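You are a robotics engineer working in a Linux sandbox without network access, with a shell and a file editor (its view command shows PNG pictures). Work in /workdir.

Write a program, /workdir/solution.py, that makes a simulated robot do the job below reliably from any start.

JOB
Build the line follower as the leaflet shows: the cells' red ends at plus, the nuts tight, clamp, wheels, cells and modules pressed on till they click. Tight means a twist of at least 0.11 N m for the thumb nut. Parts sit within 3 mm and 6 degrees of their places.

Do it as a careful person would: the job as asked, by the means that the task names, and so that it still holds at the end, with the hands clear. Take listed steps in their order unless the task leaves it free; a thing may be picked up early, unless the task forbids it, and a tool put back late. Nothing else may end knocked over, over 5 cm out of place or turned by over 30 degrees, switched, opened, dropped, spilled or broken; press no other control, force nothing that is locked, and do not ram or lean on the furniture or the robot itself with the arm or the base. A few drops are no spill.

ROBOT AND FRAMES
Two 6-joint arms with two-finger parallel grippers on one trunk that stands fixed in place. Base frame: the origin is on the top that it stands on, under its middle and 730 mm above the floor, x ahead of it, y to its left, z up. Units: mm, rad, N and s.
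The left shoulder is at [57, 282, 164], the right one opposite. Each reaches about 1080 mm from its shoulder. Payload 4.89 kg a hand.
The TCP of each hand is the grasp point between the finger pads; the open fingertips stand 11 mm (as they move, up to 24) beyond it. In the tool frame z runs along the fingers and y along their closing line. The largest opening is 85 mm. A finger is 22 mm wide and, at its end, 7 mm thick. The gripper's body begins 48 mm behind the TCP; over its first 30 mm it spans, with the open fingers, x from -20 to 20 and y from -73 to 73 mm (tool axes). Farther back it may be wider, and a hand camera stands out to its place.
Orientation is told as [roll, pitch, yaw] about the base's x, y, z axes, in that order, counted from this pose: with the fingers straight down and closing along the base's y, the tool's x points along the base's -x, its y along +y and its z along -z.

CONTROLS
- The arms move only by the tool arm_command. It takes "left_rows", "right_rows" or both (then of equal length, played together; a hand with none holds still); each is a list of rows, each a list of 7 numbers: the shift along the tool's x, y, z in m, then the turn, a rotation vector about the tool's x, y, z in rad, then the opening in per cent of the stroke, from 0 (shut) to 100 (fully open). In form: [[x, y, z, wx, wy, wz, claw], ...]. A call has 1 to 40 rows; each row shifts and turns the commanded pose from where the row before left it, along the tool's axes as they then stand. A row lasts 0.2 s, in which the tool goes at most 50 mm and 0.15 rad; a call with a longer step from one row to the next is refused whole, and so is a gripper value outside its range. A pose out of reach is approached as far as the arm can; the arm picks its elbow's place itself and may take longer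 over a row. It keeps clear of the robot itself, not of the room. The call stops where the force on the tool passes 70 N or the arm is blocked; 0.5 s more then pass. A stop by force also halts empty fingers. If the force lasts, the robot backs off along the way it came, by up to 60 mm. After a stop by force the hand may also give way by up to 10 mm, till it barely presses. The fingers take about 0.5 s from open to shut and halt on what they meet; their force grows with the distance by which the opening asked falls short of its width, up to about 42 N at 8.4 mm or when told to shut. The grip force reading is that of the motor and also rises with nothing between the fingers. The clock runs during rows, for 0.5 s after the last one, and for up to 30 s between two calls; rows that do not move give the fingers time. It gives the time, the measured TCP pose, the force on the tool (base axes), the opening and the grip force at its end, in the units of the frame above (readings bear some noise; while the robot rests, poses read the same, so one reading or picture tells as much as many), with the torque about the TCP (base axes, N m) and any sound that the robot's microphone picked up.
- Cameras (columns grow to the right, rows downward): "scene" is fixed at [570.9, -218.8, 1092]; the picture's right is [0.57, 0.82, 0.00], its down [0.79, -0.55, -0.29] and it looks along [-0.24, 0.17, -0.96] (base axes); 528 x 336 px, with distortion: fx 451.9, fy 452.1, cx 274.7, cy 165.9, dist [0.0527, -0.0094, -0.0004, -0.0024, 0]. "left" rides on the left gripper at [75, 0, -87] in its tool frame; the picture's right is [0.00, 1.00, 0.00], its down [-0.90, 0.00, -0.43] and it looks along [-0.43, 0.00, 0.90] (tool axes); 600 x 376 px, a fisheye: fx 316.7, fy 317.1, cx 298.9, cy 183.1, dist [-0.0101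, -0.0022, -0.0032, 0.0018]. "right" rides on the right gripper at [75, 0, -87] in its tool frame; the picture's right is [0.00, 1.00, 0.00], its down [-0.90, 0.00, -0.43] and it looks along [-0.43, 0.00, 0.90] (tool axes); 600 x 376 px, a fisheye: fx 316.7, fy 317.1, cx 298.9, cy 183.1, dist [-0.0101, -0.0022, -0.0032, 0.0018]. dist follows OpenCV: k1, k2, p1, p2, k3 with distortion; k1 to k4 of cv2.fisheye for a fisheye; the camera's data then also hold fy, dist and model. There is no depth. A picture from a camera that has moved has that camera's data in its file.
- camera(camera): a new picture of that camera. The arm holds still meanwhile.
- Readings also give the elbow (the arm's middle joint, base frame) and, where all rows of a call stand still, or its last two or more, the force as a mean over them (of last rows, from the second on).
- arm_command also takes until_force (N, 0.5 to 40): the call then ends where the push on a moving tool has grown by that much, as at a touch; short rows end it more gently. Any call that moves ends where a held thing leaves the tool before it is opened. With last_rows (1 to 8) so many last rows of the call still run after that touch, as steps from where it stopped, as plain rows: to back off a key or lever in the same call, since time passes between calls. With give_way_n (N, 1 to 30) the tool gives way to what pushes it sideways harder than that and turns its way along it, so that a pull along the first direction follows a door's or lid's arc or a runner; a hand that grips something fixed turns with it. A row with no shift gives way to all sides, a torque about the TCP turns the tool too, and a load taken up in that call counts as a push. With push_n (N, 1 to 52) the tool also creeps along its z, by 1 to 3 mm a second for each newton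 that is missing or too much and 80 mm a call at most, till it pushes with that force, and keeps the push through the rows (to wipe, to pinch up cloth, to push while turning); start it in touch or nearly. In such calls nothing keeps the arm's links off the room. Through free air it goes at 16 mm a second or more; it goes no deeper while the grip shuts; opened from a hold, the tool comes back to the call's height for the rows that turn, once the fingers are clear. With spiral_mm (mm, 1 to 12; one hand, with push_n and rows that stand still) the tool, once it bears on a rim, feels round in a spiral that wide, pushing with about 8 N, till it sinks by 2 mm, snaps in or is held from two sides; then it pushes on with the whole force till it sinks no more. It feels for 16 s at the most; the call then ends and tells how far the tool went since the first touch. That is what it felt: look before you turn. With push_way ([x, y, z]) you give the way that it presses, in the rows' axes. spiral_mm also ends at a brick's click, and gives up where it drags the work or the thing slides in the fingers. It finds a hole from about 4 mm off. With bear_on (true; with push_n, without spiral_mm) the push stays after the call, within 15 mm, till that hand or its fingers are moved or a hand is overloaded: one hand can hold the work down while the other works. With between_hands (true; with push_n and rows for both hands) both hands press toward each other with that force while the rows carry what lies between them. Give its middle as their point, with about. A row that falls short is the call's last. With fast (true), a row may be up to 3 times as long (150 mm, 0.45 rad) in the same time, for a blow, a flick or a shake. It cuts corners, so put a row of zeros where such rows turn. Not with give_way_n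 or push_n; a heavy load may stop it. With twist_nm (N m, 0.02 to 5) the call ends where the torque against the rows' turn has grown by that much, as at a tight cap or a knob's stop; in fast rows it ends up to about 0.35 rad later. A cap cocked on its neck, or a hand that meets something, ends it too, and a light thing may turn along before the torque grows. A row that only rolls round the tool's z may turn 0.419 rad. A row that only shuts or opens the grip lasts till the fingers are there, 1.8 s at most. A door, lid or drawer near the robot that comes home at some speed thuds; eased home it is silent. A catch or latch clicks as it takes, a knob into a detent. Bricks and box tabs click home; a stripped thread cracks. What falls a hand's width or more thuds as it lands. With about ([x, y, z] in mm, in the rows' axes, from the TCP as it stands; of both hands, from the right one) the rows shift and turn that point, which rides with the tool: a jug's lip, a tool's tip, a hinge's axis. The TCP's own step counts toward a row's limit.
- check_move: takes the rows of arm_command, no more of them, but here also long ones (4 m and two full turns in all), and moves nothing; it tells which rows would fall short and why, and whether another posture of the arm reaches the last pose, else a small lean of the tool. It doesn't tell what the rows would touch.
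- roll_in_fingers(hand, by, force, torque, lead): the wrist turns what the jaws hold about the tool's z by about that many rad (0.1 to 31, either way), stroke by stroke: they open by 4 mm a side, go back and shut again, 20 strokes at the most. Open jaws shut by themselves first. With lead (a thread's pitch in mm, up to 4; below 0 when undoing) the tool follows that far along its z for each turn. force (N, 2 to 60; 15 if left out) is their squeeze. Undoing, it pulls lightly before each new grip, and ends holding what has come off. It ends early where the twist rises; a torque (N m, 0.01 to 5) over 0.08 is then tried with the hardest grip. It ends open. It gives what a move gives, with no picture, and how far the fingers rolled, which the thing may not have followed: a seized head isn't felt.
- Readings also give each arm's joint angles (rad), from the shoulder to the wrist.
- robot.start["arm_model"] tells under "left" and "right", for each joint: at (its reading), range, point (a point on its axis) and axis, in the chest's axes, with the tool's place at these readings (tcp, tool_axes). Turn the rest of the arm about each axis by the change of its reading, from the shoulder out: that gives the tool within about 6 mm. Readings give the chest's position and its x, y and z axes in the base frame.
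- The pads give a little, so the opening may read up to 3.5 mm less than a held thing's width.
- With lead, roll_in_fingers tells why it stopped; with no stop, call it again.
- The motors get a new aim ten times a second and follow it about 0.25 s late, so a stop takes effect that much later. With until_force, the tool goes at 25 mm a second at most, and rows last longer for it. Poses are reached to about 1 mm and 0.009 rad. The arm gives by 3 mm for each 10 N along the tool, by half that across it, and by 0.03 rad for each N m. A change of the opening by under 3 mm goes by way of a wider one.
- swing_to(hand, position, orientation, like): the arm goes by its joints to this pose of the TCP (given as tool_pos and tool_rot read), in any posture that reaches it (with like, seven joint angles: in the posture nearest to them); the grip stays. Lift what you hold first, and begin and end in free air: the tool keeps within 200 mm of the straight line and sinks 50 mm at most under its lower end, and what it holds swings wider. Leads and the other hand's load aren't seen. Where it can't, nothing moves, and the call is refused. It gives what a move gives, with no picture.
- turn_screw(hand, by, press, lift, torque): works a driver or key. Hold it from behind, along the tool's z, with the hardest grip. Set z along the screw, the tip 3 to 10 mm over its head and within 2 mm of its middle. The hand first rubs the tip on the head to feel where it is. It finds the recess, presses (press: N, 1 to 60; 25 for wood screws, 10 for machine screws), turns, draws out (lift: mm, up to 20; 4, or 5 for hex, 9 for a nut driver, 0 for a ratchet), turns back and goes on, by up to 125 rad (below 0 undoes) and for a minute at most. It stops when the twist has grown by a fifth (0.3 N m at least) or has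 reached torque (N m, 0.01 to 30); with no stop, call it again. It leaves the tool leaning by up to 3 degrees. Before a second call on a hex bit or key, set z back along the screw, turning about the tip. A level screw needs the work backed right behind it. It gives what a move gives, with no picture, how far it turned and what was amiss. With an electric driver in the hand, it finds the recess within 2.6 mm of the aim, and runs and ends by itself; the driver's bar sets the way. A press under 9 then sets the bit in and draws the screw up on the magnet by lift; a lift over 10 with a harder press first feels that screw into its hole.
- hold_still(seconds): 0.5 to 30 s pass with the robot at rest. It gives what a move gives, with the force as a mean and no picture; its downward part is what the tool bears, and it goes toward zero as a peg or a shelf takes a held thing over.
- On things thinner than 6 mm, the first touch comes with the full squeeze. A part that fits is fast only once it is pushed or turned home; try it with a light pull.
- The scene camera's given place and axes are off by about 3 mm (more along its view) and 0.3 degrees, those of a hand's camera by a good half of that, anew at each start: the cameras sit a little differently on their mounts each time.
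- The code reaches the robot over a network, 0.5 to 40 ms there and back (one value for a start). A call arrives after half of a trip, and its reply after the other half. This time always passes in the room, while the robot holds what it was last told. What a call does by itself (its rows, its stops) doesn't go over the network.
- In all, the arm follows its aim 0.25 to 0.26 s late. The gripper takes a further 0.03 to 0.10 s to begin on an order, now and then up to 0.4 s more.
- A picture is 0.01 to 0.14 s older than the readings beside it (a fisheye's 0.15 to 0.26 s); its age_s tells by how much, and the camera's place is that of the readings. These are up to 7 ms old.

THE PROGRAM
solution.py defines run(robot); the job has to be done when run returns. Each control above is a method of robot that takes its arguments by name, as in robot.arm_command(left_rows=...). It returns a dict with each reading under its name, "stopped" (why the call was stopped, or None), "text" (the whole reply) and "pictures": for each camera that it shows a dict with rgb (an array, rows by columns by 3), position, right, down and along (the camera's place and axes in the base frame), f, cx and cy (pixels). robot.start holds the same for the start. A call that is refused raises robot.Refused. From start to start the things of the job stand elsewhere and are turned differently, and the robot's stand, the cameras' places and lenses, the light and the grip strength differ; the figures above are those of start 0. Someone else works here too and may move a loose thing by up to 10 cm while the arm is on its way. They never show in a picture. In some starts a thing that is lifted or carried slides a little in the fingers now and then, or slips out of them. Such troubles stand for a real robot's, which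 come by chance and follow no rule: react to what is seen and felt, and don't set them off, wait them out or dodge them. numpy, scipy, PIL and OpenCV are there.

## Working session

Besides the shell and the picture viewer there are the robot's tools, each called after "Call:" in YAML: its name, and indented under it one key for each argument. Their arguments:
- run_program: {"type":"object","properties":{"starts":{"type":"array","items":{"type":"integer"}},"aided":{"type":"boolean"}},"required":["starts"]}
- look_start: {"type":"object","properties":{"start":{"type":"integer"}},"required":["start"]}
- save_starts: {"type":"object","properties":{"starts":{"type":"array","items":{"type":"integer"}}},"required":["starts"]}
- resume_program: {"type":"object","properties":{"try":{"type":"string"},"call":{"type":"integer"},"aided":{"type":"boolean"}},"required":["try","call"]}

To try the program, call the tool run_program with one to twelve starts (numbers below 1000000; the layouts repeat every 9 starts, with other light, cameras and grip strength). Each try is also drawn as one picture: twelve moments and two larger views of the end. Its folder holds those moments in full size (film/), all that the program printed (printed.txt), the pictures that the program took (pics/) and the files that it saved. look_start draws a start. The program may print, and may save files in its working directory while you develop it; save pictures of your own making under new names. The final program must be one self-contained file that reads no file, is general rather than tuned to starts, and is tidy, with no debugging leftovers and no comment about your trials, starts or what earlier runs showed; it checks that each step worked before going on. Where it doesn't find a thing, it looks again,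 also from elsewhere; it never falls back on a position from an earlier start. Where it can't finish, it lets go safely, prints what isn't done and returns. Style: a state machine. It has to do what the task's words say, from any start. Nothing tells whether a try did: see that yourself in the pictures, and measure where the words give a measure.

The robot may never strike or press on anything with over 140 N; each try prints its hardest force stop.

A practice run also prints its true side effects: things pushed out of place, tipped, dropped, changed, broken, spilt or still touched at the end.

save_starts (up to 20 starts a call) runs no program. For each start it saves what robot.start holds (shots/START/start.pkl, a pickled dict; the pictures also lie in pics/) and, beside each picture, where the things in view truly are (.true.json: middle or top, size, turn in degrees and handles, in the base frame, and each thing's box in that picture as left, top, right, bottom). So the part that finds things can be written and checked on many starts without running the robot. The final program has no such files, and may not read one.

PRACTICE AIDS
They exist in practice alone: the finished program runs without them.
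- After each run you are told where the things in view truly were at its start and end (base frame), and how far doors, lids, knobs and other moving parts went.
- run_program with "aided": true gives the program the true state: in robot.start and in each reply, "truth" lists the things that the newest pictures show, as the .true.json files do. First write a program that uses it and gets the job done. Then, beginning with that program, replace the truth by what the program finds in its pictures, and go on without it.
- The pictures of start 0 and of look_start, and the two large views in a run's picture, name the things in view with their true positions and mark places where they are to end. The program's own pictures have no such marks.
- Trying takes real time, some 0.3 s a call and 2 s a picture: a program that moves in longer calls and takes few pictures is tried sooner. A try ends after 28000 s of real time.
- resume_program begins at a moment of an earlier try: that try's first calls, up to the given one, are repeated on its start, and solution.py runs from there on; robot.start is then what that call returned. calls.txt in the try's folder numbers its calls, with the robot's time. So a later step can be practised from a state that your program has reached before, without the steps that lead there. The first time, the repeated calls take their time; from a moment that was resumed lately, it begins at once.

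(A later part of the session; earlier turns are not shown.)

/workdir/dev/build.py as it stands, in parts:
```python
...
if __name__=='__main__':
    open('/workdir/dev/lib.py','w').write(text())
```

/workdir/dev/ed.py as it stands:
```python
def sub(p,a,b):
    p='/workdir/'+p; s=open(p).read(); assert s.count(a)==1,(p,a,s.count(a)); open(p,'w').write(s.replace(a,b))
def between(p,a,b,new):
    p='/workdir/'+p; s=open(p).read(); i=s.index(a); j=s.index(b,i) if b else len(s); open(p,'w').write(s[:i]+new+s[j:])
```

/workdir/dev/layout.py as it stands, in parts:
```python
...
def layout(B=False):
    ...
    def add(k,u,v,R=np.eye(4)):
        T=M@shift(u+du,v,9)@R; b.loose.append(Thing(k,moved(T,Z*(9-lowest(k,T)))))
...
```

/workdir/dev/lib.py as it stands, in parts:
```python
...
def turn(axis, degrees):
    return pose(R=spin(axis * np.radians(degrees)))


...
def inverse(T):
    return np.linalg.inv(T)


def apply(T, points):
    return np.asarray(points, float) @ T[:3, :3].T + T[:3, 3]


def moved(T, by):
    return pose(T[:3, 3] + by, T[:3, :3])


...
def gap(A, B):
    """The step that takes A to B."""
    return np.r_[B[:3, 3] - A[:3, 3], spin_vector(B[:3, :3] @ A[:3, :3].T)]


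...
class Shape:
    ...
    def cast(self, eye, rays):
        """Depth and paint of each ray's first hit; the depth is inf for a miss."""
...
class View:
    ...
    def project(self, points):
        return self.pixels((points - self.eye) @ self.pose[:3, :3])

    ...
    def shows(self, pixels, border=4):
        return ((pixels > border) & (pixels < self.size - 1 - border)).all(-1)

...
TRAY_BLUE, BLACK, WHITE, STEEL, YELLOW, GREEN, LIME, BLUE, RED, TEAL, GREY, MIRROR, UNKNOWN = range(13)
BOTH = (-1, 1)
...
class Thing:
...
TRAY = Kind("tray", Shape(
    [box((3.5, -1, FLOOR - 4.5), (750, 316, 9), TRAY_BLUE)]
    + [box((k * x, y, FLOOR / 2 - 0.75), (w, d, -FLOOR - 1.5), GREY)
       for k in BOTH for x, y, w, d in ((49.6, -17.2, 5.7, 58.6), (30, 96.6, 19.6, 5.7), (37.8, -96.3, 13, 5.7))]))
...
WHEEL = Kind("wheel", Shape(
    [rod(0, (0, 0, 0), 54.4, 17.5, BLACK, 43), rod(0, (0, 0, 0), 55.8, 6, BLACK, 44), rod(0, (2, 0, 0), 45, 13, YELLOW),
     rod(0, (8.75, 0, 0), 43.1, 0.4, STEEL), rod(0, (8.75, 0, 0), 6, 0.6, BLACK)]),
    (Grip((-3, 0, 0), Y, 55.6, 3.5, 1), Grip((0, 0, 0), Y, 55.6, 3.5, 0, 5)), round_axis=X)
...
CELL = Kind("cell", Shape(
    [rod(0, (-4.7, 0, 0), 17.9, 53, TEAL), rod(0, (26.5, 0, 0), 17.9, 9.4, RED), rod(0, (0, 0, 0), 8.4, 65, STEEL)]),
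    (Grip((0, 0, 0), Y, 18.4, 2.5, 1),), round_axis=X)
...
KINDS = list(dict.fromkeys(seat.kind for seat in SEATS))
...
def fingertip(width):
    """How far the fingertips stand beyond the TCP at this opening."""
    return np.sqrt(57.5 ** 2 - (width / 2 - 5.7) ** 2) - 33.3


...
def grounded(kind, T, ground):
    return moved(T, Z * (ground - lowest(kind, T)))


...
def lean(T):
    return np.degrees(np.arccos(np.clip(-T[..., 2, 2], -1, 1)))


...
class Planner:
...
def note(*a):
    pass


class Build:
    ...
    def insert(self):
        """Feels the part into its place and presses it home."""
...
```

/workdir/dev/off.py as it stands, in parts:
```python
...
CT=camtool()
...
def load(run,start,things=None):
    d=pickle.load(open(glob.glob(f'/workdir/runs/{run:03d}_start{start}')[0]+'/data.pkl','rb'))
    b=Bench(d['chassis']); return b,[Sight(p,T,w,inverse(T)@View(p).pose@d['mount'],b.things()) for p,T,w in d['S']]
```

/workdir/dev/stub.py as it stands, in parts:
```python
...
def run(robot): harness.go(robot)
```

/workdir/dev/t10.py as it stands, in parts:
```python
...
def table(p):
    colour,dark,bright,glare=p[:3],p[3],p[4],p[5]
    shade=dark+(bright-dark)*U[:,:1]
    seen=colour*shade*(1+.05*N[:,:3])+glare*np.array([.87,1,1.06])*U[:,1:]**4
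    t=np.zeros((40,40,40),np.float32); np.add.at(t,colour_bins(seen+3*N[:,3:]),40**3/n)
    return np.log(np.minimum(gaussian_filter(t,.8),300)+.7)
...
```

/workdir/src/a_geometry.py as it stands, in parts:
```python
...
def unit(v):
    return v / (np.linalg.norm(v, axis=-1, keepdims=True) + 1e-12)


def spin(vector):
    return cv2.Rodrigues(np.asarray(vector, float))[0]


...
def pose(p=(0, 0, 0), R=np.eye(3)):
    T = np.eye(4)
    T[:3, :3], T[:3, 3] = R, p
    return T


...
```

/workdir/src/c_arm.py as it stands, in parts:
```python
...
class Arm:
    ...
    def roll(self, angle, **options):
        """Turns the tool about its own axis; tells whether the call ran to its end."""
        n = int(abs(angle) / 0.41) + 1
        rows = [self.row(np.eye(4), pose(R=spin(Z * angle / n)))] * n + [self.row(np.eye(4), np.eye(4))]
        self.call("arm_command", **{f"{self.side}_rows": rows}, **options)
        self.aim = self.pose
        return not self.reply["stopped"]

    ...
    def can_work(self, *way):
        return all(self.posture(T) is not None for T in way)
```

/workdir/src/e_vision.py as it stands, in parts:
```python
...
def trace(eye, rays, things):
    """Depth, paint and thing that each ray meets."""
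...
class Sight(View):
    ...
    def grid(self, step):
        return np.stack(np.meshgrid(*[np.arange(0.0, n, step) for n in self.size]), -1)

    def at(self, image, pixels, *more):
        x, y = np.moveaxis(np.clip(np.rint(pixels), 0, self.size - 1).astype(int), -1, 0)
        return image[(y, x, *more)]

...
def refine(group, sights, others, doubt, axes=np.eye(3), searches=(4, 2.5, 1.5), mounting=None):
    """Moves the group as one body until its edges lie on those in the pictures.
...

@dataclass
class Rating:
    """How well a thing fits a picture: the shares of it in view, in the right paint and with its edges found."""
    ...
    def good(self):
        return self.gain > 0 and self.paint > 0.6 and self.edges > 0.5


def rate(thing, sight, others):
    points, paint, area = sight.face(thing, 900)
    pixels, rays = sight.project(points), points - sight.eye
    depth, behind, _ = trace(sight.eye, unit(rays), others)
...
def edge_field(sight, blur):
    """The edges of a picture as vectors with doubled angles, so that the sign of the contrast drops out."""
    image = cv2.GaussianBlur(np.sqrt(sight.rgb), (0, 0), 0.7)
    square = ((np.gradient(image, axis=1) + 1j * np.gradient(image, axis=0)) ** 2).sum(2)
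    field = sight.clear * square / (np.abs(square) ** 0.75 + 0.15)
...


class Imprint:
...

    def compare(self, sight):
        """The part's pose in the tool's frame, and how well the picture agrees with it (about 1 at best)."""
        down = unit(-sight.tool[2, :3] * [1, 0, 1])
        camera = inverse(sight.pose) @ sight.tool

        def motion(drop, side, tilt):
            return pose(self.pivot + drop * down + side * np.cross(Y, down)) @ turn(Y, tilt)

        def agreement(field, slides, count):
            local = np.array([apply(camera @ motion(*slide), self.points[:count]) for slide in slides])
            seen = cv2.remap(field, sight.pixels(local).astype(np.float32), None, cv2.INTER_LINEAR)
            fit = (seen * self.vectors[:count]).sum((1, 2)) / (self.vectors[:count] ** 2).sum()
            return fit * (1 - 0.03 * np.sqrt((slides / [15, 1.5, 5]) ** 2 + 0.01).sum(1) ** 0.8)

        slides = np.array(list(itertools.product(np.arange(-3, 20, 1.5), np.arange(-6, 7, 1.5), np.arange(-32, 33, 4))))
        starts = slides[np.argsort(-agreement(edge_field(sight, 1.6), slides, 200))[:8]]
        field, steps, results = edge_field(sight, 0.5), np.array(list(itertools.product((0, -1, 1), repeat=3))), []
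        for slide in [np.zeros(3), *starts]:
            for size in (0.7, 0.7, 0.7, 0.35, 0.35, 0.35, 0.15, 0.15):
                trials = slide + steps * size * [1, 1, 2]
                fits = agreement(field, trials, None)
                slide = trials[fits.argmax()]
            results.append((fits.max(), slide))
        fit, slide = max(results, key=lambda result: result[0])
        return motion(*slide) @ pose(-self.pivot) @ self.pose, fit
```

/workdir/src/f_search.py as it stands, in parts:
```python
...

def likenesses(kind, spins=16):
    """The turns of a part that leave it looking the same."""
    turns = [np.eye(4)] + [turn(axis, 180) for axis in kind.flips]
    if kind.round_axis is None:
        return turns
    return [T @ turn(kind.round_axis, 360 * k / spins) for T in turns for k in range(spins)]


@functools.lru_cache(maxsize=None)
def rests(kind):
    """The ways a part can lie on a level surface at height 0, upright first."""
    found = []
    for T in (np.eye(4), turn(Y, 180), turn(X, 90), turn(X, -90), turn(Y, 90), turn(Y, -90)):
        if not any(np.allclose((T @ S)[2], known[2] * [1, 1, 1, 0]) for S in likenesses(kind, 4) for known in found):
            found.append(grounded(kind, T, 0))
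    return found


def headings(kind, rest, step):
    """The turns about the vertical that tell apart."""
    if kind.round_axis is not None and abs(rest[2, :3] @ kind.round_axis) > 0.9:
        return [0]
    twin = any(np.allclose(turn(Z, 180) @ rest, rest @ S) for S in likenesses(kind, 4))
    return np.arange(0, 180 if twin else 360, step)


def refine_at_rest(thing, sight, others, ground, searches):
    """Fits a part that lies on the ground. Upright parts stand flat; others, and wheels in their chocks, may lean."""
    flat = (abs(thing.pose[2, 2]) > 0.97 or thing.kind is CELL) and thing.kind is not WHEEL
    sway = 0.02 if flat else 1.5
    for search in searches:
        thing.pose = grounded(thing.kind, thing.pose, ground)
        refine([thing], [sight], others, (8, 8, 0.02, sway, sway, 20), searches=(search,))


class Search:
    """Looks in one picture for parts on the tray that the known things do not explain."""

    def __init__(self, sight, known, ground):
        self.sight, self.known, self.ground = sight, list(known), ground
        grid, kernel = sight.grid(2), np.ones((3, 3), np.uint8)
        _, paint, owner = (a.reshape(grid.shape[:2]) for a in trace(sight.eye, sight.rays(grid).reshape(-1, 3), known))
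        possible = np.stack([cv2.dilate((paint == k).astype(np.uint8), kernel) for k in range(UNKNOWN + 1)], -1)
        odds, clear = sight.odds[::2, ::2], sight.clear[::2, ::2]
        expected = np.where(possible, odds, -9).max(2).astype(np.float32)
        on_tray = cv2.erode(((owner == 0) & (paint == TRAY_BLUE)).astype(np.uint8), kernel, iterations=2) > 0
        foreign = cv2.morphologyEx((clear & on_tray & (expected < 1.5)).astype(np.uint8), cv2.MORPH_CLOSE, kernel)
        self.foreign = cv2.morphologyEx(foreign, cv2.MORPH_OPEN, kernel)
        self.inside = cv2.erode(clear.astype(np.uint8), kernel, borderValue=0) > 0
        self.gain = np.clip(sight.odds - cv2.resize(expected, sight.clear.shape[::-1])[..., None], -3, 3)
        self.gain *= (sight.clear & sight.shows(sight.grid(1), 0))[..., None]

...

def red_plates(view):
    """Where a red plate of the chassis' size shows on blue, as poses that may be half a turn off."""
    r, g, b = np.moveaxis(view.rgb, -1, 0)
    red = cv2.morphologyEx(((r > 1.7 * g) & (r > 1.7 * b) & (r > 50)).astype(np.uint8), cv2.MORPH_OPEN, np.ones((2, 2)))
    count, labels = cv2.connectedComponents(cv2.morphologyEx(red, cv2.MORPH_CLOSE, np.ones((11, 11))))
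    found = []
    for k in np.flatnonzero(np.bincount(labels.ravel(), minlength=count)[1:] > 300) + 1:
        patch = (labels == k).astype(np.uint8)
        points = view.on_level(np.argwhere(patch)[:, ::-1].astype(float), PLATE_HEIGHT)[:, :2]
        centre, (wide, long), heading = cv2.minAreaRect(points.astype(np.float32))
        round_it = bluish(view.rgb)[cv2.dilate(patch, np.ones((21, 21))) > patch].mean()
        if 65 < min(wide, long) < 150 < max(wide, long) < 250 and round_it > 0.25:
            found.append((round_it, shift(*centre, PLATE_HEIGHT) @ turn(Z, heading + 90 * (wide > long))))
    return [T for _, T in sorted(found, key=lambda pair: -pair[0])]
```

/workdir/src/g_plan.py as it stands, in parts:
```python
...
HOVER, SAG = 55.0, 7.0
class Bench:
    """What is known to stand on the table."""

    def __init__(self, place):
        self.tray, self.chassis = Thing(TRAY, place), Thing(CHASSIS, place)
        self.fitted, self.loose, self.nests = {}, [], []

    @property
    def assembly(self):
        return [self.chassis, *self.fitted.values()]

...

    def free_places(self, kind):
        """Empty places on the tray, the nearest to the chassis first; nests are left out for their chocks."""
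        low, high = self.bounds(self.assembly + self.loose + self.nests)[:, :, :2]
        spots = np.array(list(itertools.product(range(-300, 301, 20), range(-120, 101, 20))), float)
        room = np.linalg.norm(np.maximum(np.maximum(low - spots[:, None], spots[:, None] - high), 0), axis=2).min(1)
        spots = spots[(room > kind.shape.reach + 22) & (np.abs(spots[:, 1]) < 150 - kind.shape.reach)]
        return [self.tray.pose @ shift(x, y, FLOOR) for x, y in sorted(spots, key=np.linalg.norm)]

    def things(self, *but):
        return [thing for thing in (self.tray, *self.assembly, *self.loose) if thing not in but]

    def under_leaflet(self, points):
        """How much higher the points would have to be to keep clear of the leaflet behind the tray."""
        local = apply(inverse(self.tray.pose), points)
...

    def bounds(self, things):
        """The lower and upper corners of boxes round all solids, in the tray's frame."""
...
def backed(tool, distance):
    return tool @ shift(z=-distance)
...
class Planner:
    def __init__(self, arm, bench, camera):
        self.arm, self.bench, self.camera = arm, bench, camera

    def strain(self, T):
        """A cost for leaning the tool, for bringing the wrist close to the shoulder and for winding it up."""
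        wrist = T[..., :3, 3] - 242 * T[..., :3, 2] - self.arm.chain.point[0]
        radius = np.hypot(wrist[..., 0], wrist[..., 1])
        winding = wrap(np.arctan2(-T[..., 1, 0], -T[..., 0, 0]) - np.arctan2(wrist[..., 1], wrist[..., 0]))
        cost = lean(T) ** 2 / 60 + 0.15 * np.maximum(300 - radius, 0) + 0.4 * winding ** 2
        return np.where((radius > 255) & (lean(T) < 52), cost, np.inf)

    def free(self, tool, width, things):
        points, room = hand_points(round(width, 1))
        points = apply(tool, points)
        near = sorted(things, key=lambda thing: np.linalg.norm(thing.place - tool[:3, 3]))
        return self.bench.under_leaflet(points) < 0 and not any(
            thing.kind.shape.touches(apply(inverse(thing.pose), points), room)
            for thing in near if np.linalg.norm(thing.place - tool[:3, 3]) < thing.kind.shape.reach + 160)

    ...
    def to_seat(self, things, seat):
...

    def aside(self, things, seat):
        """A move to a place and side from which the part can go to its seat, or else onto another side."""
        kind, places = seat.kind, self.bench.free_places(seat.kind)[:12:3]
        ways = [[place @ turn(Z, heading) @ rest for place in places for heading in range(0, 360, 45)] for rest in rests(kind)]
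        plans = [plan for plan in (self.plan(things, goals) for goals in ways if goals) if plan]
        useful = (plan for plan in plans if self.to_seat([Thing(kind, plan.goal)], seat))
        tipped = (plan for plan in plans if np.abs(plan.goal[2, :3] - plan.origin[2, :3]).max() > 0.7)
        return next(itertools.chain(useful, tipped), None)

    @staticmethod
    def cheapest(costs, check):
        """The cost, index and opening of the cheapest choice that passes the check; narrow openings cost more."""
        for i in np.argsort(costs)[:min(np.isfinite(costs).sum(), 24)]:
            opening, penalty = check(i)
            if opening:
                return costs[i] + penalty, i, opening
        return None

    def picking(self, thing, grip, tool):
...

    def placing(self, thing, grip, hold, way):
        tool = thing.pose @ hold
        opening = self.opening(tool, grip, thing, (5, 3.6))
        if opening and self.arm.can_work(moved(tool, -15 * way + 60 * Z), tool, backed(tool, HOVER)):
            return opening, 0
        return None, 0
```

```bash
cd /workdir; cat dev/ed.py dev/build.py; cat > /tmp/e1.py <<'EOF'
import sys; sys.path.insert(0,'/workdir/dev')
from ed import *
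between('src/e_vision.py','    def compare(self, sight):','        down = unit(','''    def compare(self, sight, may_tilt):
        """The part's pose in the tool's frame. A slide counts only if it fits the picture clearly better than none."""
''')
s=open('/workdir/src/e_vision.py').read()
i=s.index('        slides = np.array(list(itertools.product(np.arange(-3, 20, 1.5)')
s=s[:i]+'''        def polished(slide):
            for size in (0.7, 0.7, 0.7, 0.35, 0.35, 0.35, 0.15, 0.15):
                trials = slide + combinations((0, -1, 1), (0, -1, 1), (0, -2, 2)) * size
                fits = agreement(field, trials, None)
                slide = trials[fits.argmax()]
            return fits.max() - 0.01, slide

        field, drops = edge_field(sight, 0.5), combinations(np.arange(0, 20, 0.25), (0, -0.3, 0.3), [0])
        fits = agreement(field, drops, None)
        results = [(max(*fits[:3], 0.43) + 0.07, drops[0]), (fits.max(), drops[fits.argmax()])]
        if may_tilt:
            slides = combinations(np.arange(-3, 20, 1.5), np.arange(-6, 7, 1.5), np.arange(-32, 33, 4))
            results += map(polished, [drops[0], *slides[np.argsort(-agreement(edge_field(sight, 1.6), slides, 200))[:8]]])
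        note("imprint", "%.2f" % max(fits[:3]), *["%.2f" % r[0] for r in results[1:2] + sorted(results[2:], key=lambda r: r[0])[-1:]])
        return motion(*max(results, key=lambda result: result[0])[1]) @ pose(-self.pivot) @ self.pose
'''
open('/workdir/src/e_vision.py','w').write(s)
sub('src/a_geometry.py','''def spin(vector):''','''def combinations(*values):
    return np.array(list(itertools.product(*values)), float)


def spin(vector):''')
sub('src/g_plan.py','np.array(list(itertools.product(range(-300, 301, 20), range(-120, 101, 20))), float)','combinations(range(-300, 301, 20), range(-120, 101, 20))')
EOF
python /tmp/e1.py; grep -n "def compare" -A6 src/e_vision.py; cat src/b_camera.py; sed -n 78,175p src/a_geometry.py
```

```text
def sub(p,a,b):
    p='/workdir/'+p; s=open(p).read(); assert s.count(a)==1,(p,a,s.count(a)); open(p,'w').write(s.replace(a,b))
def between(p,a,b,new):
    p='/workdir/'+p; s=open(p).read(); i=s.index(a); j=s.index(b,i) if b else len(s); open(p,'w').write(s[:i]+new+s[j:])
import glob,sys
def text(upto='zz'):
    return ''.join(open(f).read() for f in sorted(glob.glob('/workdir/src/*.py')) if f.split('/')[-1]<=upto)
if __name__=='__main__':
    open('/workdir/dev/lib.py','w').write(text())
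222:    def compare(self, sight, may_tilt):
223-        """The part's pose in the tool's frame. A slide counts only if it fits the picture clearly better than none."""
224-        down = unit(-sight.tool[2, :3] * [1, 0, 1])
225-        camera = inverse(sight.pose) @ sight.tool
226-
227-        def motion(drop, side, tilt):
228-            return pose(self.pivot + drop * down + side * np.cross(Y, down)) @ turn(Y, tilt)


# ------------------------------------------------------------------------------------------------
# Cameras
# ------------------------------------------------------------------------------------------------

class View:
    """A picture with its lens and the camera's pose (x right, y down, z along)."""

    def __init__(self, data):
        u, _, vt = np.linalg.svd(np.array([data["right"], data["down"], data["along"]], float).T)
        self.pose = pose(data["position"], u @ vt)
        self.focal = np.array([data["f"], data.get("fy", data["f"])])
        self.centre = np.array([data["cx"], data["cy"]])
        self.dist, self.fisheye = np.array(data["dist"], float), data["model"] == "fisheye"
        self.rgb = np.asarray(data["rgb"], np.float32)
        self.size = np.array(self.rgb.shape[1::-1])

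    @property
    def eye(self):
        return self.pose[:3, 3]

    def _stretch(self, s):
        k = self.dist
        return 1 + s * (k[0] + s * (k[1] + s * (k[2] + s * k[3] if self.fisheye else k[4])))

    def _skew(self, q):
        p1, p2 = self.dist[2:4]
        x, y = q[..., 0], q[..., 1]
        return np.stack([2 * p1 * x * y + p2 * (3 * x * x + y * y), p1 * (x * x + 3 * y * y) + 2 * p2 * x * y], -1)

    def pixels(self, local):
        """Where points, given in the camera's own axes, show in the picture."""
        q, depth = local[..., :2], local[..., 2:]
        if self.fisheye:
            angle = np.arctan2(np.linalg.norm(q, axis=-1, keepdims=True), depth)
            return unit(q) * angle * self._stretch(angle ** 2) * self.focal + self.centre
        q = np.clip(q / np.maximum(depth, 1e-3), -2, 2)
        return (q * self._stretch((q * q).sum(-1, keepdims=True)) + self._skew(q)) * self.focal + self.centre

    def project(self, points):
        return self.pixels((points - self.eye) @ self.pose[:3, :3])

    def rays(self, pixels):
        q = seen = (pixels - self.centre) / self.focal
        for _ in range(3):
            q = (seen if self.fisheye else seen - self._skew(q)) / self._stretch((q * q).sum(-1, keepdims=True))
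        angle = np.linalg.norm(q, axis=-1, keepdims=True)
        local = (unit(q) * np.sin(angle), np.cos(angle)) if self.fisheye else (q, np.ones_like(angle))
        return unit(np.concatenate(local, -1)) @ self.pose[:3, :3].T

    def on_level(self, pixels, z):
        rays = self.rays(pixels)
        return self.eye + rays * (z - self.eye[2]) / np.minimum(rays[..., 2:], -1e-3)

    def shows(self, pixels, border=4):
        return ((pixels > border) & (pixels < self.size - 1 - border)).all(-1)

    def sample(self, pixels):
        return cv2.remap(self.rgb, pixels.astype(np.float32), None, cv2.INTER_CUBIC, borderMode=cv2.BORDER_REPLICATE)
# Shapes are unions of painted boxes and cylinders.
# ------------------------------------------------------------------------------------------------

def box(centre, size, paint):
    return -1, centre, size, paint, 0


def bevelled(centre, size, bevel, paint):
    return [box(centre, np.array(size) - 2 * bevel * (1 - axis), paint) for axis in (X, Y, Z)]


def rod(axis, centre, diameter, length, paint, bore=0):
    size = [diameter] * 3
    size[axis] = length
    return axis, centre, size, paint, bore


class Shape:
    def __init__(self, solids):
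        self.axis = np.array([s[0] for s in solids])
        self.centre = np.array([s[1] for s in solids], float)
        self.half = np.array([s[2] for s in solids], float) / 2
        self.paint, self.bore = np.array([s[3] for s in solids]), np.array([s[4] for s in solids]) / 2
        self.radial = ((np.arange(3) != self.axis[:, None]) & (self.axis[:, None] >= 0)).astype(float)
        self.radius = (self.half * self.radial).max(1)
        self.low, self.high = (self.centre - self.half).min(0), (self.centre + self.half).max(0)
        self.middle, self.reach = (self.low + self.high) / 2, np.linalg.norm(self.high - self.low) / 2
        self.edges = self._edges()
        self.skin = self.points(*self.edges[:2])

    def _edges(self, spacing=1.8):
        """Samples along all sharp edges: the solid, the place in its unit box and the tangent."""
        solid, place, tangent = [], [], []
        for i, (axis, half) in enumerate(zip(self.axis, self.half)):
            for a in range(3) if axis < 0 else [axis]:
                b, c = (a + 1) % 3, (a + 2) % 3
                A, B, C = np.eye(3)[[a, b, c]]
                if axis < 0:
                    n = int(min(2 * half[a] / spacing, 4 + half[a] / 2))
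                    for t, s, r in itertools.product((np.arange(n) + 1) / (n + 1) * 2 - 1, (-1, 1), (-1, 1)):
                        solid.append(i), place.append(t * A + s * B + r * C), tangent.append(A)
                else:
                    n = int(np.clip(2 * np.pi * half[b] / spacing, 12, 60))
                    radii = [1, self.bore[i] / half[b]] if self.bore[i] else [1]
                    for t, s, r in itertools.product(np.arange(n) * 2 * np.pi / n, (-1, 1), radii):
                        solid.append(i), place.append(s * A + r * (np.cos(t) * B + np.sin(t) * C))
                        tangent.append(np.cos(t) * C - np.sin(t) * B)
        return np.array(solid), np.array(place), np.array(tangent)

    def outline(self, eye):
        """The sharp edges and the cylinders' contour lines as seen from eye."""
        solid, place, tangent = ([a] for a in self.edges)
        for i in np.flatnonzero(self.axis >= 0):
            A, away = np.eye(3)[self.axis[i]], (eye - self.centre[i]) * self.radial[i]
            lean = self.radius[i] / (np.linalg.norm(away) + 1e-9)
            n = int(self.half[i] @ A)
            if lean < 0.7 and n:
                along = ((np.arange(n) + 1) / (n + 1) * 2 - 1)[:, None] * A
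                for s in (-1, 1):
                    place.append(along + unit(away) * lean + s * np.cross(A, unit(away)) * np.sqrt(1 - lean ** 2))
                    solid.append(np.full(n, i)), tangent.append(np.tile(A, (n, 1)))
        return np.concatenate(solid), np.concatenate(place), np.concatenate(tangent)

    def points(self, solid, place):
        return self.centre[solid] + self.half[solid] * place

    def cast(self, eye, rays):
        """Depth and paint of each ray's first hit; the depth is inf for a miss."""
        rays = np.where(np.abs(rays) < 1e-9, 1e-9, rays)
        offset = self.centre - eye
        mid = [np.outer(1 / rays[:, a], offset[:, a]) for a in range(3)]
        span = [np.outer(1 / np.abs(rays[:, a]), self.half[:, a]) for a in range(3)]
        enters = [m - s for m, s in zip(mid, span)]
        leave = np.minimum(np.minimum(mid[0] + span[0], mid[1] + span[1]), mid[2] + span[2])
        a, b = rays ** 2 @ self.radial.T + 1e-12, rays @ (offset * self.radial).T
        square = b * b - a * ((offset ** 2 * self.radial).sum(1) - self.radius ** 2)
        root, is_round = np.sqrt(np.maximum(square, 0)), self.axis >= 0
        enters.append(np.where(is_round, np.where(square > 0, (b - root) / a, np.inf), -np.inf))
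        leave = np.minimum(leave, np.where(is_round, (b + root) / a, np.inf))
        enter = np.maximum(np.maximum(enters[0], enters[1]), np.maximum(enters[2], enters[3]))
        if self.bore.any():
            root = np.sqrt(np.maximum(square - a * (self.radius ** 2 - self.bore ** 2), 0)) * (self.bore > 0)
            enter = np.where(np.abs(a * enter - b) < root, (b + root) / a, enter)
        enter = np.where((enter < leave) & (enter > 0), enter, np.inf)
        return enter.min(1), self.paint[enter.argmin(1)]

    def touches(self, points, room):
        """Whether any point is nearer to the shape than its room."""
        near = ((points > self.low - room[:, None]) & (points < self.high + room[:, None])).all(1)
        if not near.any():
            return False
        points, room = points[near], room[near, None]
        k = ((self.centre + self.half > (points - room).min(0)) & (self.centre - self.half < (points + room).max(0))).all(1)
        d = np.abs(points[:, None] - self.centre[k])
        across = np.linalg.norm(d * self.radial[k], axis=2, keepdims=True) - self.radius[k, None]
        d = np.where(self.radial[k] > 0, across / np.where(across > 0, np.sqrt(2), 1), d - self.half[k])
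        return (np.linalg.norm(np.maximum(d, 0), axis=2) + np.minimum(d.max(2), 0) < room).any()
```

```bash
cd /workdir; cat > /tmp/e2.py <<'EOF'
import sys; sys.path.insert(0,'/workdir/dev')
from ed import *
# ---- search
sub('src/f_search.py','''        _, paint, owner = (a.reshape(grid.shape[:2]) for a in trace(sight.eye, sight.rays(grid).reshape(-1, 3), known))
''','''        depth, paint, owner = (a.reshape(grid.shape[:2]) for a in trace(sight.eye, sight.rays(grid).reshape(-1, 3), known))
        self.depth = cv2.resize(np.minimum(depth, 1e4), sight.clear.shape[::-1], interpolation=cv2.INTER_NEAREST)
''')
sub('src/f_search.py','''def red_plates(view):''','''@functools.lru_cache(maxsize=None)
def aspects(kind):
    """Directions all round a part; for each, points that show from there, their paints and the area of one."""
    shape, steps, k = kind.shape, np.linspace(-1, 1, 61), np.arange(200)
    height = (k + 0.5) / 100 - 1
    directions = np.c_[np.sqrt(1 - height ** 2)[:, None] * np.c_[np.cos(2.4 * k), np.sin(2.4 * k)], height]
    found = []
    for direction in directions:
        eye, across = shape.middle + 250 * direction, np.linalg.svd(direction[None])[2][1:]
        rays = unit(shape.middle + shape.reach * combinations(steps, steps) @ across - eye)
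        depth, paint = shape.cast(eye, rays)
        hits = np.flatnonzero(np.isfinite(depth))
        chosen = hits[np.linspace(0, len(hits) - 1, 97).astype(int)]
        found.append((eye + rays[chosen] * depth[chosen, None], paint[chosen], len(hits) * (shape.reach / 30) ** 2 / 97))
    return directions, *map(np.array, zip(*found))


class Hunt:
    """Looks in several pictures for one part that may lie any way, on or beside other things."""

    def __init__(self, kind, sights, known):
        self.kind, self.sights, self.known, self.random = kind, sights, known, np.random.default_rng(0)
        self.searches = [Search(sight, known, 0) for sight in sights]

    @staticmethod
    def lookup(search, image, points, *paints):
        """The image's values where these points show, and zero for hidden ones."""
        sight, pixels = search.sight, search.sight.project(points)
        shown = sight.shows(pixels) & (np.linalg.norm(points - sight.eye, axis=-1) < sight.at(search.depth, pixels) + 1)
        return sight.at(image, pixels, *paints) * shown

    def seeds(self, place):
        """The points near this place at which the pictures best agree on the part's paints."""
        shape, steps = self.kind.shape, np.arange(-130, 131, 4)
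        points, paints = combinations(steps + place[0], steps + place[1], range(4, 110, 4)), np.setdiff1d(shape.paint, UNKNOWN)
        votes = sum(self.lookup(search, gaussian_filter(search.gain[..., paints].max(2), shape.reach / 5), points)
                    for search in self.searches)
        for _ in range(3):
            best = points[votes.argmax()]
            votes[np.linalg.norm(points - best, axis=1) < shape.reach + 8] = -np.inf
            yield best

    def gains(self, places, turns):
        directions, points, paints, areas = aspects(self.kind)
        total = 0
        for search in self.searches:
            k = (np.einsum("ni,nij->nj", search.sight.eye - places, turns) @ directions.T).argmax(1)
            shown = points[k] @ turns.transpose(0, 2, 1) + places[:, None]
            total += areas[k] * self.lookup(search, search.gain, shown, paints[k]).sum(1)
        return total

    def climb(self, places, turns, keep):
        """Improves the best of these poses by ever smaller random steps; the best comes first."""
        best = np.argsort(-self.gains(places, turns))[:keep]
        places, turns, rows = places[best], turns[best], np.arange(keep)
        for size in 0.3 * 0.82 ** np.arange(14):
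            steps = self.random.normal(0, size, (keep, 24, 6)) * (np.arange(24) > 0)[:, None]
            places = (places[:, None] + steps[..., :3] * (4 + self.kind.shape.reach / 3)).reshape(-1, 3)
            turns = Rotation.from_rotvec(steps[..., 3:].reshape(-1, 3)).as_matrix() @ np.repeat(turns, 24, 0)
            gains = self.gains(places, turns)
            best = 24 * rows + gains.reshape(keep, 24).argmax(1)
            best = best[np.argsort(-gains[best])]
            places, turns = places[best], turns[best]
        return places, turns

    def guesses(self, seed):
        """Likely poses at the seed: the best of many random ones, and that one turned onto its other sides."""
        shape, turns = self.kind.shape, Rotation.random(4000, self.random).as_matrix()
        inside = 0.7 * self.random.uniform(shape.low, shape.high, (4000, 3))
        places, turns = self.climb(seed - np.einsum("nij,nj->ni", turns, inside), turns, 30)
        return zip(*self.climb(np.tile(places[0], (24, 1)), turns[0] @ Rotation.create_group("O").as_matrix(), 24))

    def find(self, place):
        """The part near this place, or None."""
        poses = [pose(*guess) for seed in self.seeds(place) for guess in self.guesses(seed)]
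        gains = self.gains(np.array(poses)[:, :3, 3], np.array(poses)[:, :3, :3])
        tried, best, most = [], None, 0
        for i in np.argsort(-gains):
            if gains[i] <= max(0, gains.max() / 2) or len(tried) == 10:
                break
            if all(np.linalg.norm(offset(self.kind, T, poses[i]) * [1, 1, 1, 10, 10, 10]) > 5 for T in tried):
                tried.append(poses[i])
                thing = Thing(self.kind, poses[i])
                refine([thing], self.sights, self.known, (6, 6, 6, 15, 15, 15), searches=(5, 3, 2, 1.5))
                ratings = [rate(thing, sight, self.known) for sight in self.sights]
                gain = sum(rating.gain for rating in ratings)
                edges = sum(rating.edges * rating.seen for rating in ratings) / (sum(rating.seen for rating in ratings) + 0.1)
                note("  hunt", thing, gains[i], gain, "%.2f" % edges)
                if edges > 0.4 and gain * edges > most:
                    best, most = thing, gain * edges
        return best


def red_plates(view):''')
sub('src/f_search.py','''@functools.lru_cache(maxsize=None)
def rests(kind):''','''def offset(kind, A, B):
    """The least step that takes a part from A to where it looks as at B."""
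    return min((gap(A, B @ S) for S in likenesses(kind, 90)), key=lambda step: np.linalg.norm(step[3:]))


@functools.lru_cache(maxsize=None)
def rests(kind):''')
sub('src/f_search.py','''def likenesses(kind, spins=16):''','''@functools.lru_cache(maxsize=None)
def likenesses(kind, spins=16):''')
sub('src/e_vision.py','''        return self.gain > 0 and self.paint > 0.6 and self.edges > 0.5
''','''        return self.gain > 0 and self.paint > 0.6 and self.edges > 0.5

    @property
    def absent(self):
        return self.gain < 0 and self.edges < 0.42
''')
# ---- planner
between('src/g_plan.py','@functools.lru_cache(maxsize=None)\ndef holds','@dataclass\nclass Plan','''@functools.lru_cache(maxsize=None)
def holds(kind):
    """The ways to hold a part: the grip, the tool's pose in the part's frame, and a cost.

    To tip a part over, the hand comes at 45 degrees and may hold it near a corner of the pads."""
    found = []
    for grip, side in itertools.product(kind.grips, BOTH if kind.round_axis is None else [1]):
        plain = combinations(range(0, 360, 10), {0, grip.spare / 2, grip.spare}, [0])
        for pitch, extra, aside in [*plain, *combinations(range(45, 360, 90), [0], (-7, -3.5, 0, 3.5, 7))]:
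            y = side * grip.axis
            z = spin(y * np.radians(pitch)) @ np.roll(grip.axis, 1)
            place = grip.point + z * (grip.depth + extra - fingertip(grip.width)) + aside * np.cross(y, z)
            found.append((grip, pose(place, np.c_[np.cross(y, z), y, z]), grip.cost - extra + abs(aside)))
    return found


''')
sub('src/g_plan.py','''        self.arm, self.bench, self.camera = arm, bench, camera
''','''        self.arm, self.bench, self.camera = arm, bench, camera
        self.random, self.variety = np.random.default_rng(0), 0
''')
sub('src/g_plan.py','''        """A cost for leaning the tool, for bringing the wrist close to the shoulder and for winding it up."""
''','''        """A cost for leaning the tool, for bringing the wrist close to the shoulder and for winding it up.

        After setbacks some chance is added, so that other ways get tried."""
''')
sub('src/g_plan.py','''        return np.where((radius > 255)''','''        cost += self.random.uniform(0, self.variety, cost.shape)
        return np.where((radius > 255)''')
sub('src/g_plan.py','''        return self.bench.under_leaflet(points) < 0 and not any(''','''        return self.bench.under_leaflet(points) < 0 < (points[:, 2] - room).min() and not any(''')
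between('src/g_plan.py','    def aside(self, things, seat):','    @staticmethod','''    def aside(self, things, seat):
        """A move to a place and side on the tray from which the part gets to its seat in the fewest moves."""
        kind = seat.kind
        stations = [Thing(kind, place @ turn(Z, heading) @ rest) for place in self.bench.free_places(kind)[:12:6]
                    for rest in rests(kind) for heading in headings(kind, rest, 60)]
        nearer = [station for station in stations if self.to_seat([station], seat)]
        while nearer:
            goals, stations = [station.pose for station in nearer], [station for station in stations if station not in nearer]
            plan = self.plan(things, goals)
            if plan:
                return plan
            nearer = [station for station in stations if self.plan([station], goals)]
        return None

''')
sub('src/g_plan.py','''        self.fitted, self.loose, self.nests = {}, [], []
''','''        self.fitted, self.loose, self.nests, self.strays = {}, [], [], []
''')
sub('src/g_plan.py','''    """What is known to stand on the table."""
''','''    """What is known to stand on the table. Nests are where parts lay at first; strays are loose parts that fell."""
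''')
EOF
python /tmp/e2.py; python dev/build.py; cat dev/t5.py | head -30
```

```text
from layout import *
import types,sys
st=pickle.load(open('/workdir/shots/0/start.pkl','rb'))
arm=Arm(types.SimpleNamespace(start=st),'right')
def tl(T):
    m=Mi@T; y,l=yaw_and_lean(m[:3,:3]); return 'xdir %4.0f lean %2.0f->%4.0f'%(np.degrees(wrap(y+np.pi)),lean(T),np.degrees(np.arctan2(m[1,2],m[0,2])))
for B in (0,1):
    b=layout(B); P=Planner(arm,b,CT)
    for seat in SEATS:
        t=time.time(); c=[x for x in b.loose if x.kind is seat.kind]
        p=P.plan(c,[b.chassis.pose@seat.pose],b.chassis.pose[:3,:3]@seat.way,2 if seat.kind is NUT else 90)
        if p is None: print(seat.name,'NONE %.1f s'%(time.time()-t)); th=c[0]
        else:
            th=p.thing; tipz=(p.pick@shift(z=fingertip(p.grip.width)))[2,3]-9
            print('%-13s %.1fs'%(seat.name,time.time()-t),(Mi@th.pose)[:2,3].round(),'w',p.grip.width,'open %.0f tip %.1f'%(p.opening,tipz),'| pick',tl(p.pick),'| place',tl(p.goal@p.hold))
        b.loose.remove(th); b.fitted[seat]=Thing(seat.kind,b.chassis.pose@seat.pose)
```

```bash
cd /workdir/dev; cat layout.py; cat > t35.py <<'EOF'
from layout import *
import types,sys
st=pickle.load(open('/workdir/shots/0/start.pkl','rb'))
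arm=Arm(types.SimpleNamespace(start=st),'right')
B=int(sys.argv[1]); b=layout(B); P=Planner(arm,b,CT); b.nests=[Thing(t.kind,t.pose) for t in b.loose]; seen=set()
rng=np.random.default_rng(B)
for seat in SEATS:
    c=[x for x in b.loose if x.kind is seat.kind]; t=time.time()
    p=P.to_seat(c,seat)
    print('%-13s %.1fs w%.0f lean %.0f %.0f x%.1f'%(seat.name,time.time()-t,p.grip.width,lean(p.origin@p.hold),lean(p.goal@p.hold),apply(inverse(p.hold),p.grip.point)[0]),end=' | ',flush=True)
    b.loose.remove(p.thing)
    if seat.kind not in seen and len(sys.argv)>2:
        seen.add(seat.kind)
        for k,rest in enumerate(rests(seat.kind)):
            places=b.free_places(seat.kind)
            if not places: print('no places',end=''); break
            th=Thing(seat.kind,places[rng.integers(len(places))]@turn(Z,rng.uniform(0,360))@rest); b.loose.append(th); t=time.time(); n=0
            while n<5 and not P.to_seat([th],seat):
                a=P.aside([th],seat)
                if not a: n='X%d'%n; break
                th.pose=a.goal; n+=1
            print('r%d:%s(%.0fs)'%(k,n,time.time()-t),end=' ',flush=True); b.loose.remove(th)
    print(); b.fitted[seat]=Thing(seat.kind,b.chassis.pose@seat.pose)
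EOF
(OMP_NUM_THREADS=1 timeout 560 python t35.py 0 x > /tmp/a0 2>&1 & OMP_NUM_THREADS=1 timeout 560 python t35.py 1 x > /tmp/a1 2>&1; wait); cat /tmp/a0; echo; cat /tmp/a1
```

```text
from off import *
def layout(B=False):
    du=100*B; ch=M@shift(220+du,-252.4,28.6); b=Bench(ch)
    def add(k,u,v,R=np.eye(4)):
        T=M@shift(u+du,v,9)@R; b.loose.append(Thing(k,moved(T,Z*(9-lowest(k,T)))))
    add(MOTOR,30,-264.5); add(MOTOR,410,-264.5,turn(Y,180)); add(WHEEL,18,-159); add(WHEEL,422,-159,turn(Z,180))
    add(DECK,-90.5,-205)
    for u in (-125,-73,-21,31): add(PILLAR,u,-370)
    add(SENSOR,105,-370.5); add(SONAR,335,-370); add(DRIVER,415,-332.5); add(CONTROLLER,530,-312,turn(Z,90))
    for u in (410,462,514,566): add(NUT,u,-385)
    add(CLAMP,530,-132); add(CELL,530,-188); add(CELL,530,-243,turn(Z,180))
    return b
first motor   0.5s w19 lean 0 0 x0.0 | r0:0(0s) r1:1(52s) r2:2(344s) r3:0(0s) r4:1(58s) 
first motor   0.5s w19 lean 0 0 x0.0 | r0:0(0s) r1:1(58s) r2:2(294s) r3:0(0s) r4:1(58s) 
```

```bash
cd /workdir; cat > /tmp/p.py <<'EOF'
import sys; sys.path.insert(0,'/workdir/dev')
from layout import *
import types,cProfile,pstats
st=pickle.load(open('/workdir/shots/0/start.pkl','rb'))
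arm=Arm(types.SimpleNamespace(start=st),'right')
b=layout(0); P=Planner(arm,b,CT); b.nests=[Thing(t.kind,t.pose) for t in b.loose]
seat=SEATS[0]; b.loose.pop(0); places=b.free_places(MOTOR); print(len(places),[(Mi@p)[:2,3].round() for p in places[:12]])
th=Thing(MOTOR,places[3]@turn(Z,30)@rests(MOTOR)[4]); b.loose.append(th)
cProfile.run('print(P.aside([th],seat) is not None)','/tmp/prof'); pstats.Stats('/tmp/prof').sort_stats('cumtime').print_stats(14)
EOF
cd dev; OMP_NUM_THREADS=1 timeout 300 python /tmp/p.py | cut -c1-150
```

```text
(no output)
```

```bash
cd /workdir; cat > /tmp/e3.py <<'EOF'
import sys; sys.path.insert(0,'/workdir/dev')
from ed import *
between('src/g_plan.py','    def aside(self, things, seat):','    @staticmethod','''    def aside(self, things, seat):
        """A move to a place and side on the tray from which the part gets to its seat in the fewest moves."""
        kind, chassis, places = seat.kind, self.bench.chassis.pose, self.bench.free_places(seat.kind)[:12]
        stations = [Thing(kind, place @ turn(Z, heading) @ rest) for place in self.random.permutation(places)[:1]
                    for rest in rests(kind) for heading in headings(kind, rest, 90) + self.random.uniform(0, 90)]
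        ways = [(grip, inverse(S) @ hold) for grip, hold, _ in holds(kind) for S in likenesses(kind, 8)]
        tools = np.array([hold for _, hold in ways])

        def usable(thing, among, check):
            return (k for k in among[np.isfinite(self.strain(thing.pose @ tools[among]))] if check(thing, *ways[k])[0])

        def can_take(thing, grip, hold):
            return self.picking(thing, grip, thing.pose @ hold)

        onward = set(usable(Thing(kind, chassis @ seat.pose), np.arange(len(ways)),
                            lambda *how: self.placing(*how, chassis[:3, :3] @ seat.way)))
        while onward:
            nearer = [s for s in stations if any(True for _ in usable(s, np.array(list(onward)), can_take))]
            plan = nearer and self.plan(things, [station.pose for station in nearer])
            if plan:
                return plan
            stations = [station for station in stations if station not in nearer]
            onward = {k for s in nearer for k in usable(s, np.arange(len(ways)), lambda *how: self.placing(*how, -Z))}
        return None

''')
EOF
cat > /tmp/p2.py <<'EOF'
import sys; sys.path.insert(0,'/workdir/dev')
from layout import *
import types,cProfile,pstats
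st=pickle.load(open('/workdir/shots/0/start.pkl','rb'))
arm=Arm(types.SimpleNamespace(start=st),'right')
b=layout(0); P=Planner(arm,b,CT); b.nests=[Thing(t.kind,t.pose) for t in b.loose]
seat=SEATS[0]; b.loose.pop(0); places=b.free_places(MOTOR); print(len(places),[(Mi@p)[:2,3].round() for p in places[:12]])
th=Thing(MOTOR,places[3]@turn(Z,30)@rests(MOTOR)[4]); b.loose.append(th)
cProfile.run('print(P.to_seat([th],seat) is not None)','/tmp/prof'); pstats.Stats('/tmp/prof').sort_stats('cumtime').print_stats(14)
EOF
cd dev; OMP_NUM_THREADS=1 timeout 300 python /tmp/p2.py | cut -c1-170
```

```text
16 [array([ 100., -252.]), array([ 340., -252.]), array([ 100., -272.]), array([ 100., -232.]), array([ 340., -272.]), array([ 340., -232.]), array([ 100., -292.]), array
False
Tue Dec 22 01:36:12 2026    /tmp/prof

         409519 function calls (408751 primitive calls) in 1.993 seconds

   Ordered by: cumulative time
   List reduced from 179 to 14 due to restriction <14>

   ncalls  tottime  percall  cumtime  percall filename:lineno(function)
        1    0.000    0.000    1.993    1.993 {built-in method builtins.exec}
        1    0.000    0.000    1.993    1.993 <string>:1(<module>)
        1    0.000    0.000    1.993    1.993 /workdir/dev/lib.py:1292(to_seat)
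        1    0.018    0.018    1.992    1.992 /workdir/dev/lib.py:1271(plan)
      784    0.012    0.000    1.326    0.002 /workdir/dev/lib.py:1313(cheapest)
      172    0.002    0.000    1.300    0.008 /workdir/dev/lib.py:1283(<lambda>)
      172    0.004    0.000    1.298    0.008 /workdir/dev/lib.py:1328(placing)
      172    0.002    0.000    1.006    0.006 /workdir/dev/lib.py:1260(opening)
      226    0.009    0.000    0.999    0.004 /workdir/dev/lib.py:1211(free)
      378    0.002    0.000    0.749    0.002 {built-in method builtins.any}
      876    0.017    0.000    0.748    0.001 /workdir/dev/lib.py:1215(<genexpr>)
      666    0.301    0.000    0.603    0.001 /workdir/dev/lib.py:164(touches)
       38    0.000    0.000    0.540    0.014 {built-in method builtins.all}
        1    0.057    0.057    0.418    0.418 /workdir/dev/lib.py:1166(holds)
```

```bash
cd /workdir; cat > /tmp/e3.py <<'EOF'
import sys; sys.path.insert(0,'/workdir/dev')
from ed import *
between('src/g_plan.py','    def free_places(self, kind):','    def things(self','''    def vacant(self, kind, R, random):
        """A pose on the tray for a part that is turned like this: near the chassis, with room, and off the chocks."""
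        chocks = [nest for nest in self.nests if nest.kind in (WHEEL, CELL)]
        low, high = self.bounds(self.assembly + self.loose + chocks)[:, :, :2]
        own = self.bounds([Thing(kind, pose(self.tray.place, R))])[:, :, :2]
        spots = combinations(range(-330, 331, 10), range(-140, 121, 10))
        near, far = spots + own[0].min(0), spots + own[1].max(0)
        room = np.linalg.norm(np.maximum(np.maximum(low - far[:, None], near[:, None] - high), 0), axis=2).min(1)
        edge = (TRAY.shape.half[0, :2] - np.maximum(-near, far)).min(1)
        merit = np.minimum(np.minimum(room, 40), 2 * edge) - 0.03 * np.linalg.norm(spots, axis=1) + random.uniform(0, 4, len(spots))
        return grounded(kind, pose(apply(self.tray.pose, [*spots[merit.argmax()], 0]), R), self.ground)

''')
between('src/g_plan.py','        kind = seat.kind\n        stations','        nearer = [station for station in stations if self.to_seat','''        kind = seat.kind
        stations = [Thing(kind, self.bench.vacant(kind, (turn(Z, heading) @ rest)[:3, :3], self.random))
                    for rest in rests(kind) for heading in np.add(headings(kind, rest, 90), self.random.uniform(0, 90))]
''')
between('src/g_plan.py','    def placing(self',None,'''    def placing(self, thing, grip, hold, way):
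        tool, key = thing.pose @ hold, thing.pose.tobytes() + hold.tobytes()
        if key not in self.placings:
            opening = self.opening(tool, grip, thing, (5, 3.6))
            self.placings[key] = opening and self.arm.can_work(moved(tool, 60 * Z - 15 * way), tool, backed(tool, HOVER)) and opening
        return self.placings[key], 0
''')
sub('src/g_plan.py','''    def __init__(self, arm, bench, camera):
        self.arm, self.bench, self.camera = arm, bench, camera
        self.random, self.variety = np.random.default_rng(0), 0
''','''    def __init__(self, arm, bench, camera, setbacks):
        self.arm, self.bench, self.camera, self.placings = arm, bench, camera, {}
        self.random, self.variety = np.random.default_rng(setbacks), 4 * setbacks
''')
EOF
python /tmp/e3.py; python dev/build.py; cd dev
python - <<'EOF'
s=open('t35.py').read()
s=s.replace("P=Planner(arm,b,CT); ","").replace("t=time.time()\n    p=","t=time.time(); P=Planner(arm,b,CT,0)\n    p=")
s=s.replace("""            places=b.free_places(seat.kind)
            if not places: print('no places',end=''); break
            th=Thing(seat.kind,places[rng.integers(len(places))]@turn(Z,rng.uniform(0,360))@rest);""","""            th=Thing(seat.kind,b.vacant(seat.kind,(turn(Z,rng.uniform(0,360))@rest)[:3,:3],rng));""")
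s=s.replace("while n<5 and not P.to_seat([th],seat):","while n<5 and not (P:=Planner(arm,b,CT,1)).to_seat([th],seat):")
s=s.replace("if seat.kind not in seen and len(sys.argv)>2:","if seat.kind not in seen and len(sys.argv)>2 and KINDS.index(seat.kind)%2==B:")
open('t35.py','w').write(s)
EOF
(OMP_NUM_THREADS=1 timeout 560 python t35.py 0 x > /tmp/a0 2>&1 & OMP_NUM_THREADS=1 timeout 560 python t35.py 1 x > /tmp/a1 2>&1; wait); cat /tmp/a0; echo; cat /tmp/a1
```

```text
first motor   0.5s w19 lean 0 0 x0.0 | r0:0(0s) r1:1(8s) r2:2(31s) r3:0(0s) r4:1(9s) r5:1(8s) 
second motor  0.2s w19 lean 0 0 x0.0 | 
clamp         0.2s w18 lean 0 0 x0.0 | 
first wheel   0.1s w56 lean 0 0 x0.0 | r0:0(0s) r1:0(0s) r2:1(5s) 
second wheel  0.1s w56 lean 0 0 x0.0 | 
line sensor   0.4s w24 lean 0 0 x0.0 | 
cell 1        0.1s w18 lean 0 0 x-0.0 | r0:0(0s) r1:1(3s) r2:1(3s) 
cell 2        0.5s w18 lean 0 22 x0.0 | 
pillar 1      0.4s w14 lean 0 0 x0.0 | 
pillar 2      0.2s w14 lean 10 10 x0.0 | 
pillar 3      0.2s w14 lean 20 20 x0.0 | 
pillar 4      0.2s w14 lean 30 30 x0.0 | 
top deck      0.4s w36 lean 20 20 x0.0 | r0:0(0s) r1:1(12s) r2:0(0s) r3:0(0s) r4:0(0s) r5:0(0s) 
thumb nut 1   0.1s w22 lean 0 0 x-0.0 | 
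thumb nut 2   0.1s w22 lean 0 0 x-0.0 | 
thumb nut 3   0.1s w22 lean 0 0 x-0.0 | 
thumb nut 4   0.1s w22 lean 0 0 x-0.0 | 
sonar         0.4s w14 lean 0 0 x0.0 | r0:0(0s) r1:5(104s) r2:5(128s) r3:2(26s) r4:X0(39s) r5:X0(42s) 
motor driver  0.3s w20 lean 0 0 x0.0 | 
controller    0.3s w40 lean 0 0 x0.0 | r0:0(0s) r1:1(9s) r2:1(9s) r3:0(0s) r4:1(8s) r5:1(9s) 

first motor   0.4s w19 lean 0 0 x0.0 | 
second motor  0.2s w19 lean 0 0 x0.0 | 
clamp         0.9s w18 lean 10 10 x0.0 | r0:0(0s) r1:2(35s) r2:1(6s) r3:1(6s) 
first wheel   0.1s w56 lean 0 0 x0.0 | 
second wheel  0.1s w56 lean 0 0 x0.0 | 
line sensor   0.3s w24 lean 0 0 x0.0 | r0:0(0s) r1:1(7s) r2:2(32s) r3:0(0s) r4:1(7s) r5:1(7s) 
cell 1        0.3s w18 lean 10 10 x0.0 | 
cell 2        0.3s w18 lean 0 22 x0.0 | 
pillar 1      0.2s w14 lean 0 0 x0.0 | r0:0(0s) r1:1(4s) 
pillar 2      0.1s w14 lean 0 0 x0.0 | 
pillar 3      0.1s w14 lean 0 0 x0.0 | 
pillar 4      0.1s w14 lean 10 10 x-0.0 | 
top deck      0.3s w36 lean 0 0 x0.0 | 
thumb nut 1   0.1s w22 lean 0 0 x-0.0 | r0:0(0s) r1:X0(6s) r2:0(0s) 
thumb nut 2   0.1s w22 lean 0 0 x-0.0 | 
thumb nut 3   0.1s w22 lean 0 0 x-0.0 | 
thumb nut 4   0.9s w22 lean 10 10 x-0.0 | 
sonar         0.2s w14 lean 0 0 x0.0 | 
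motor driver  0.2s w20 lean 0 0 x0.0 | r0:0(0s) r1:2(23s) r2:3(53s) r3:1(4s) 
controller    0.2s w40 lean 0 0 x0.0 | 
```

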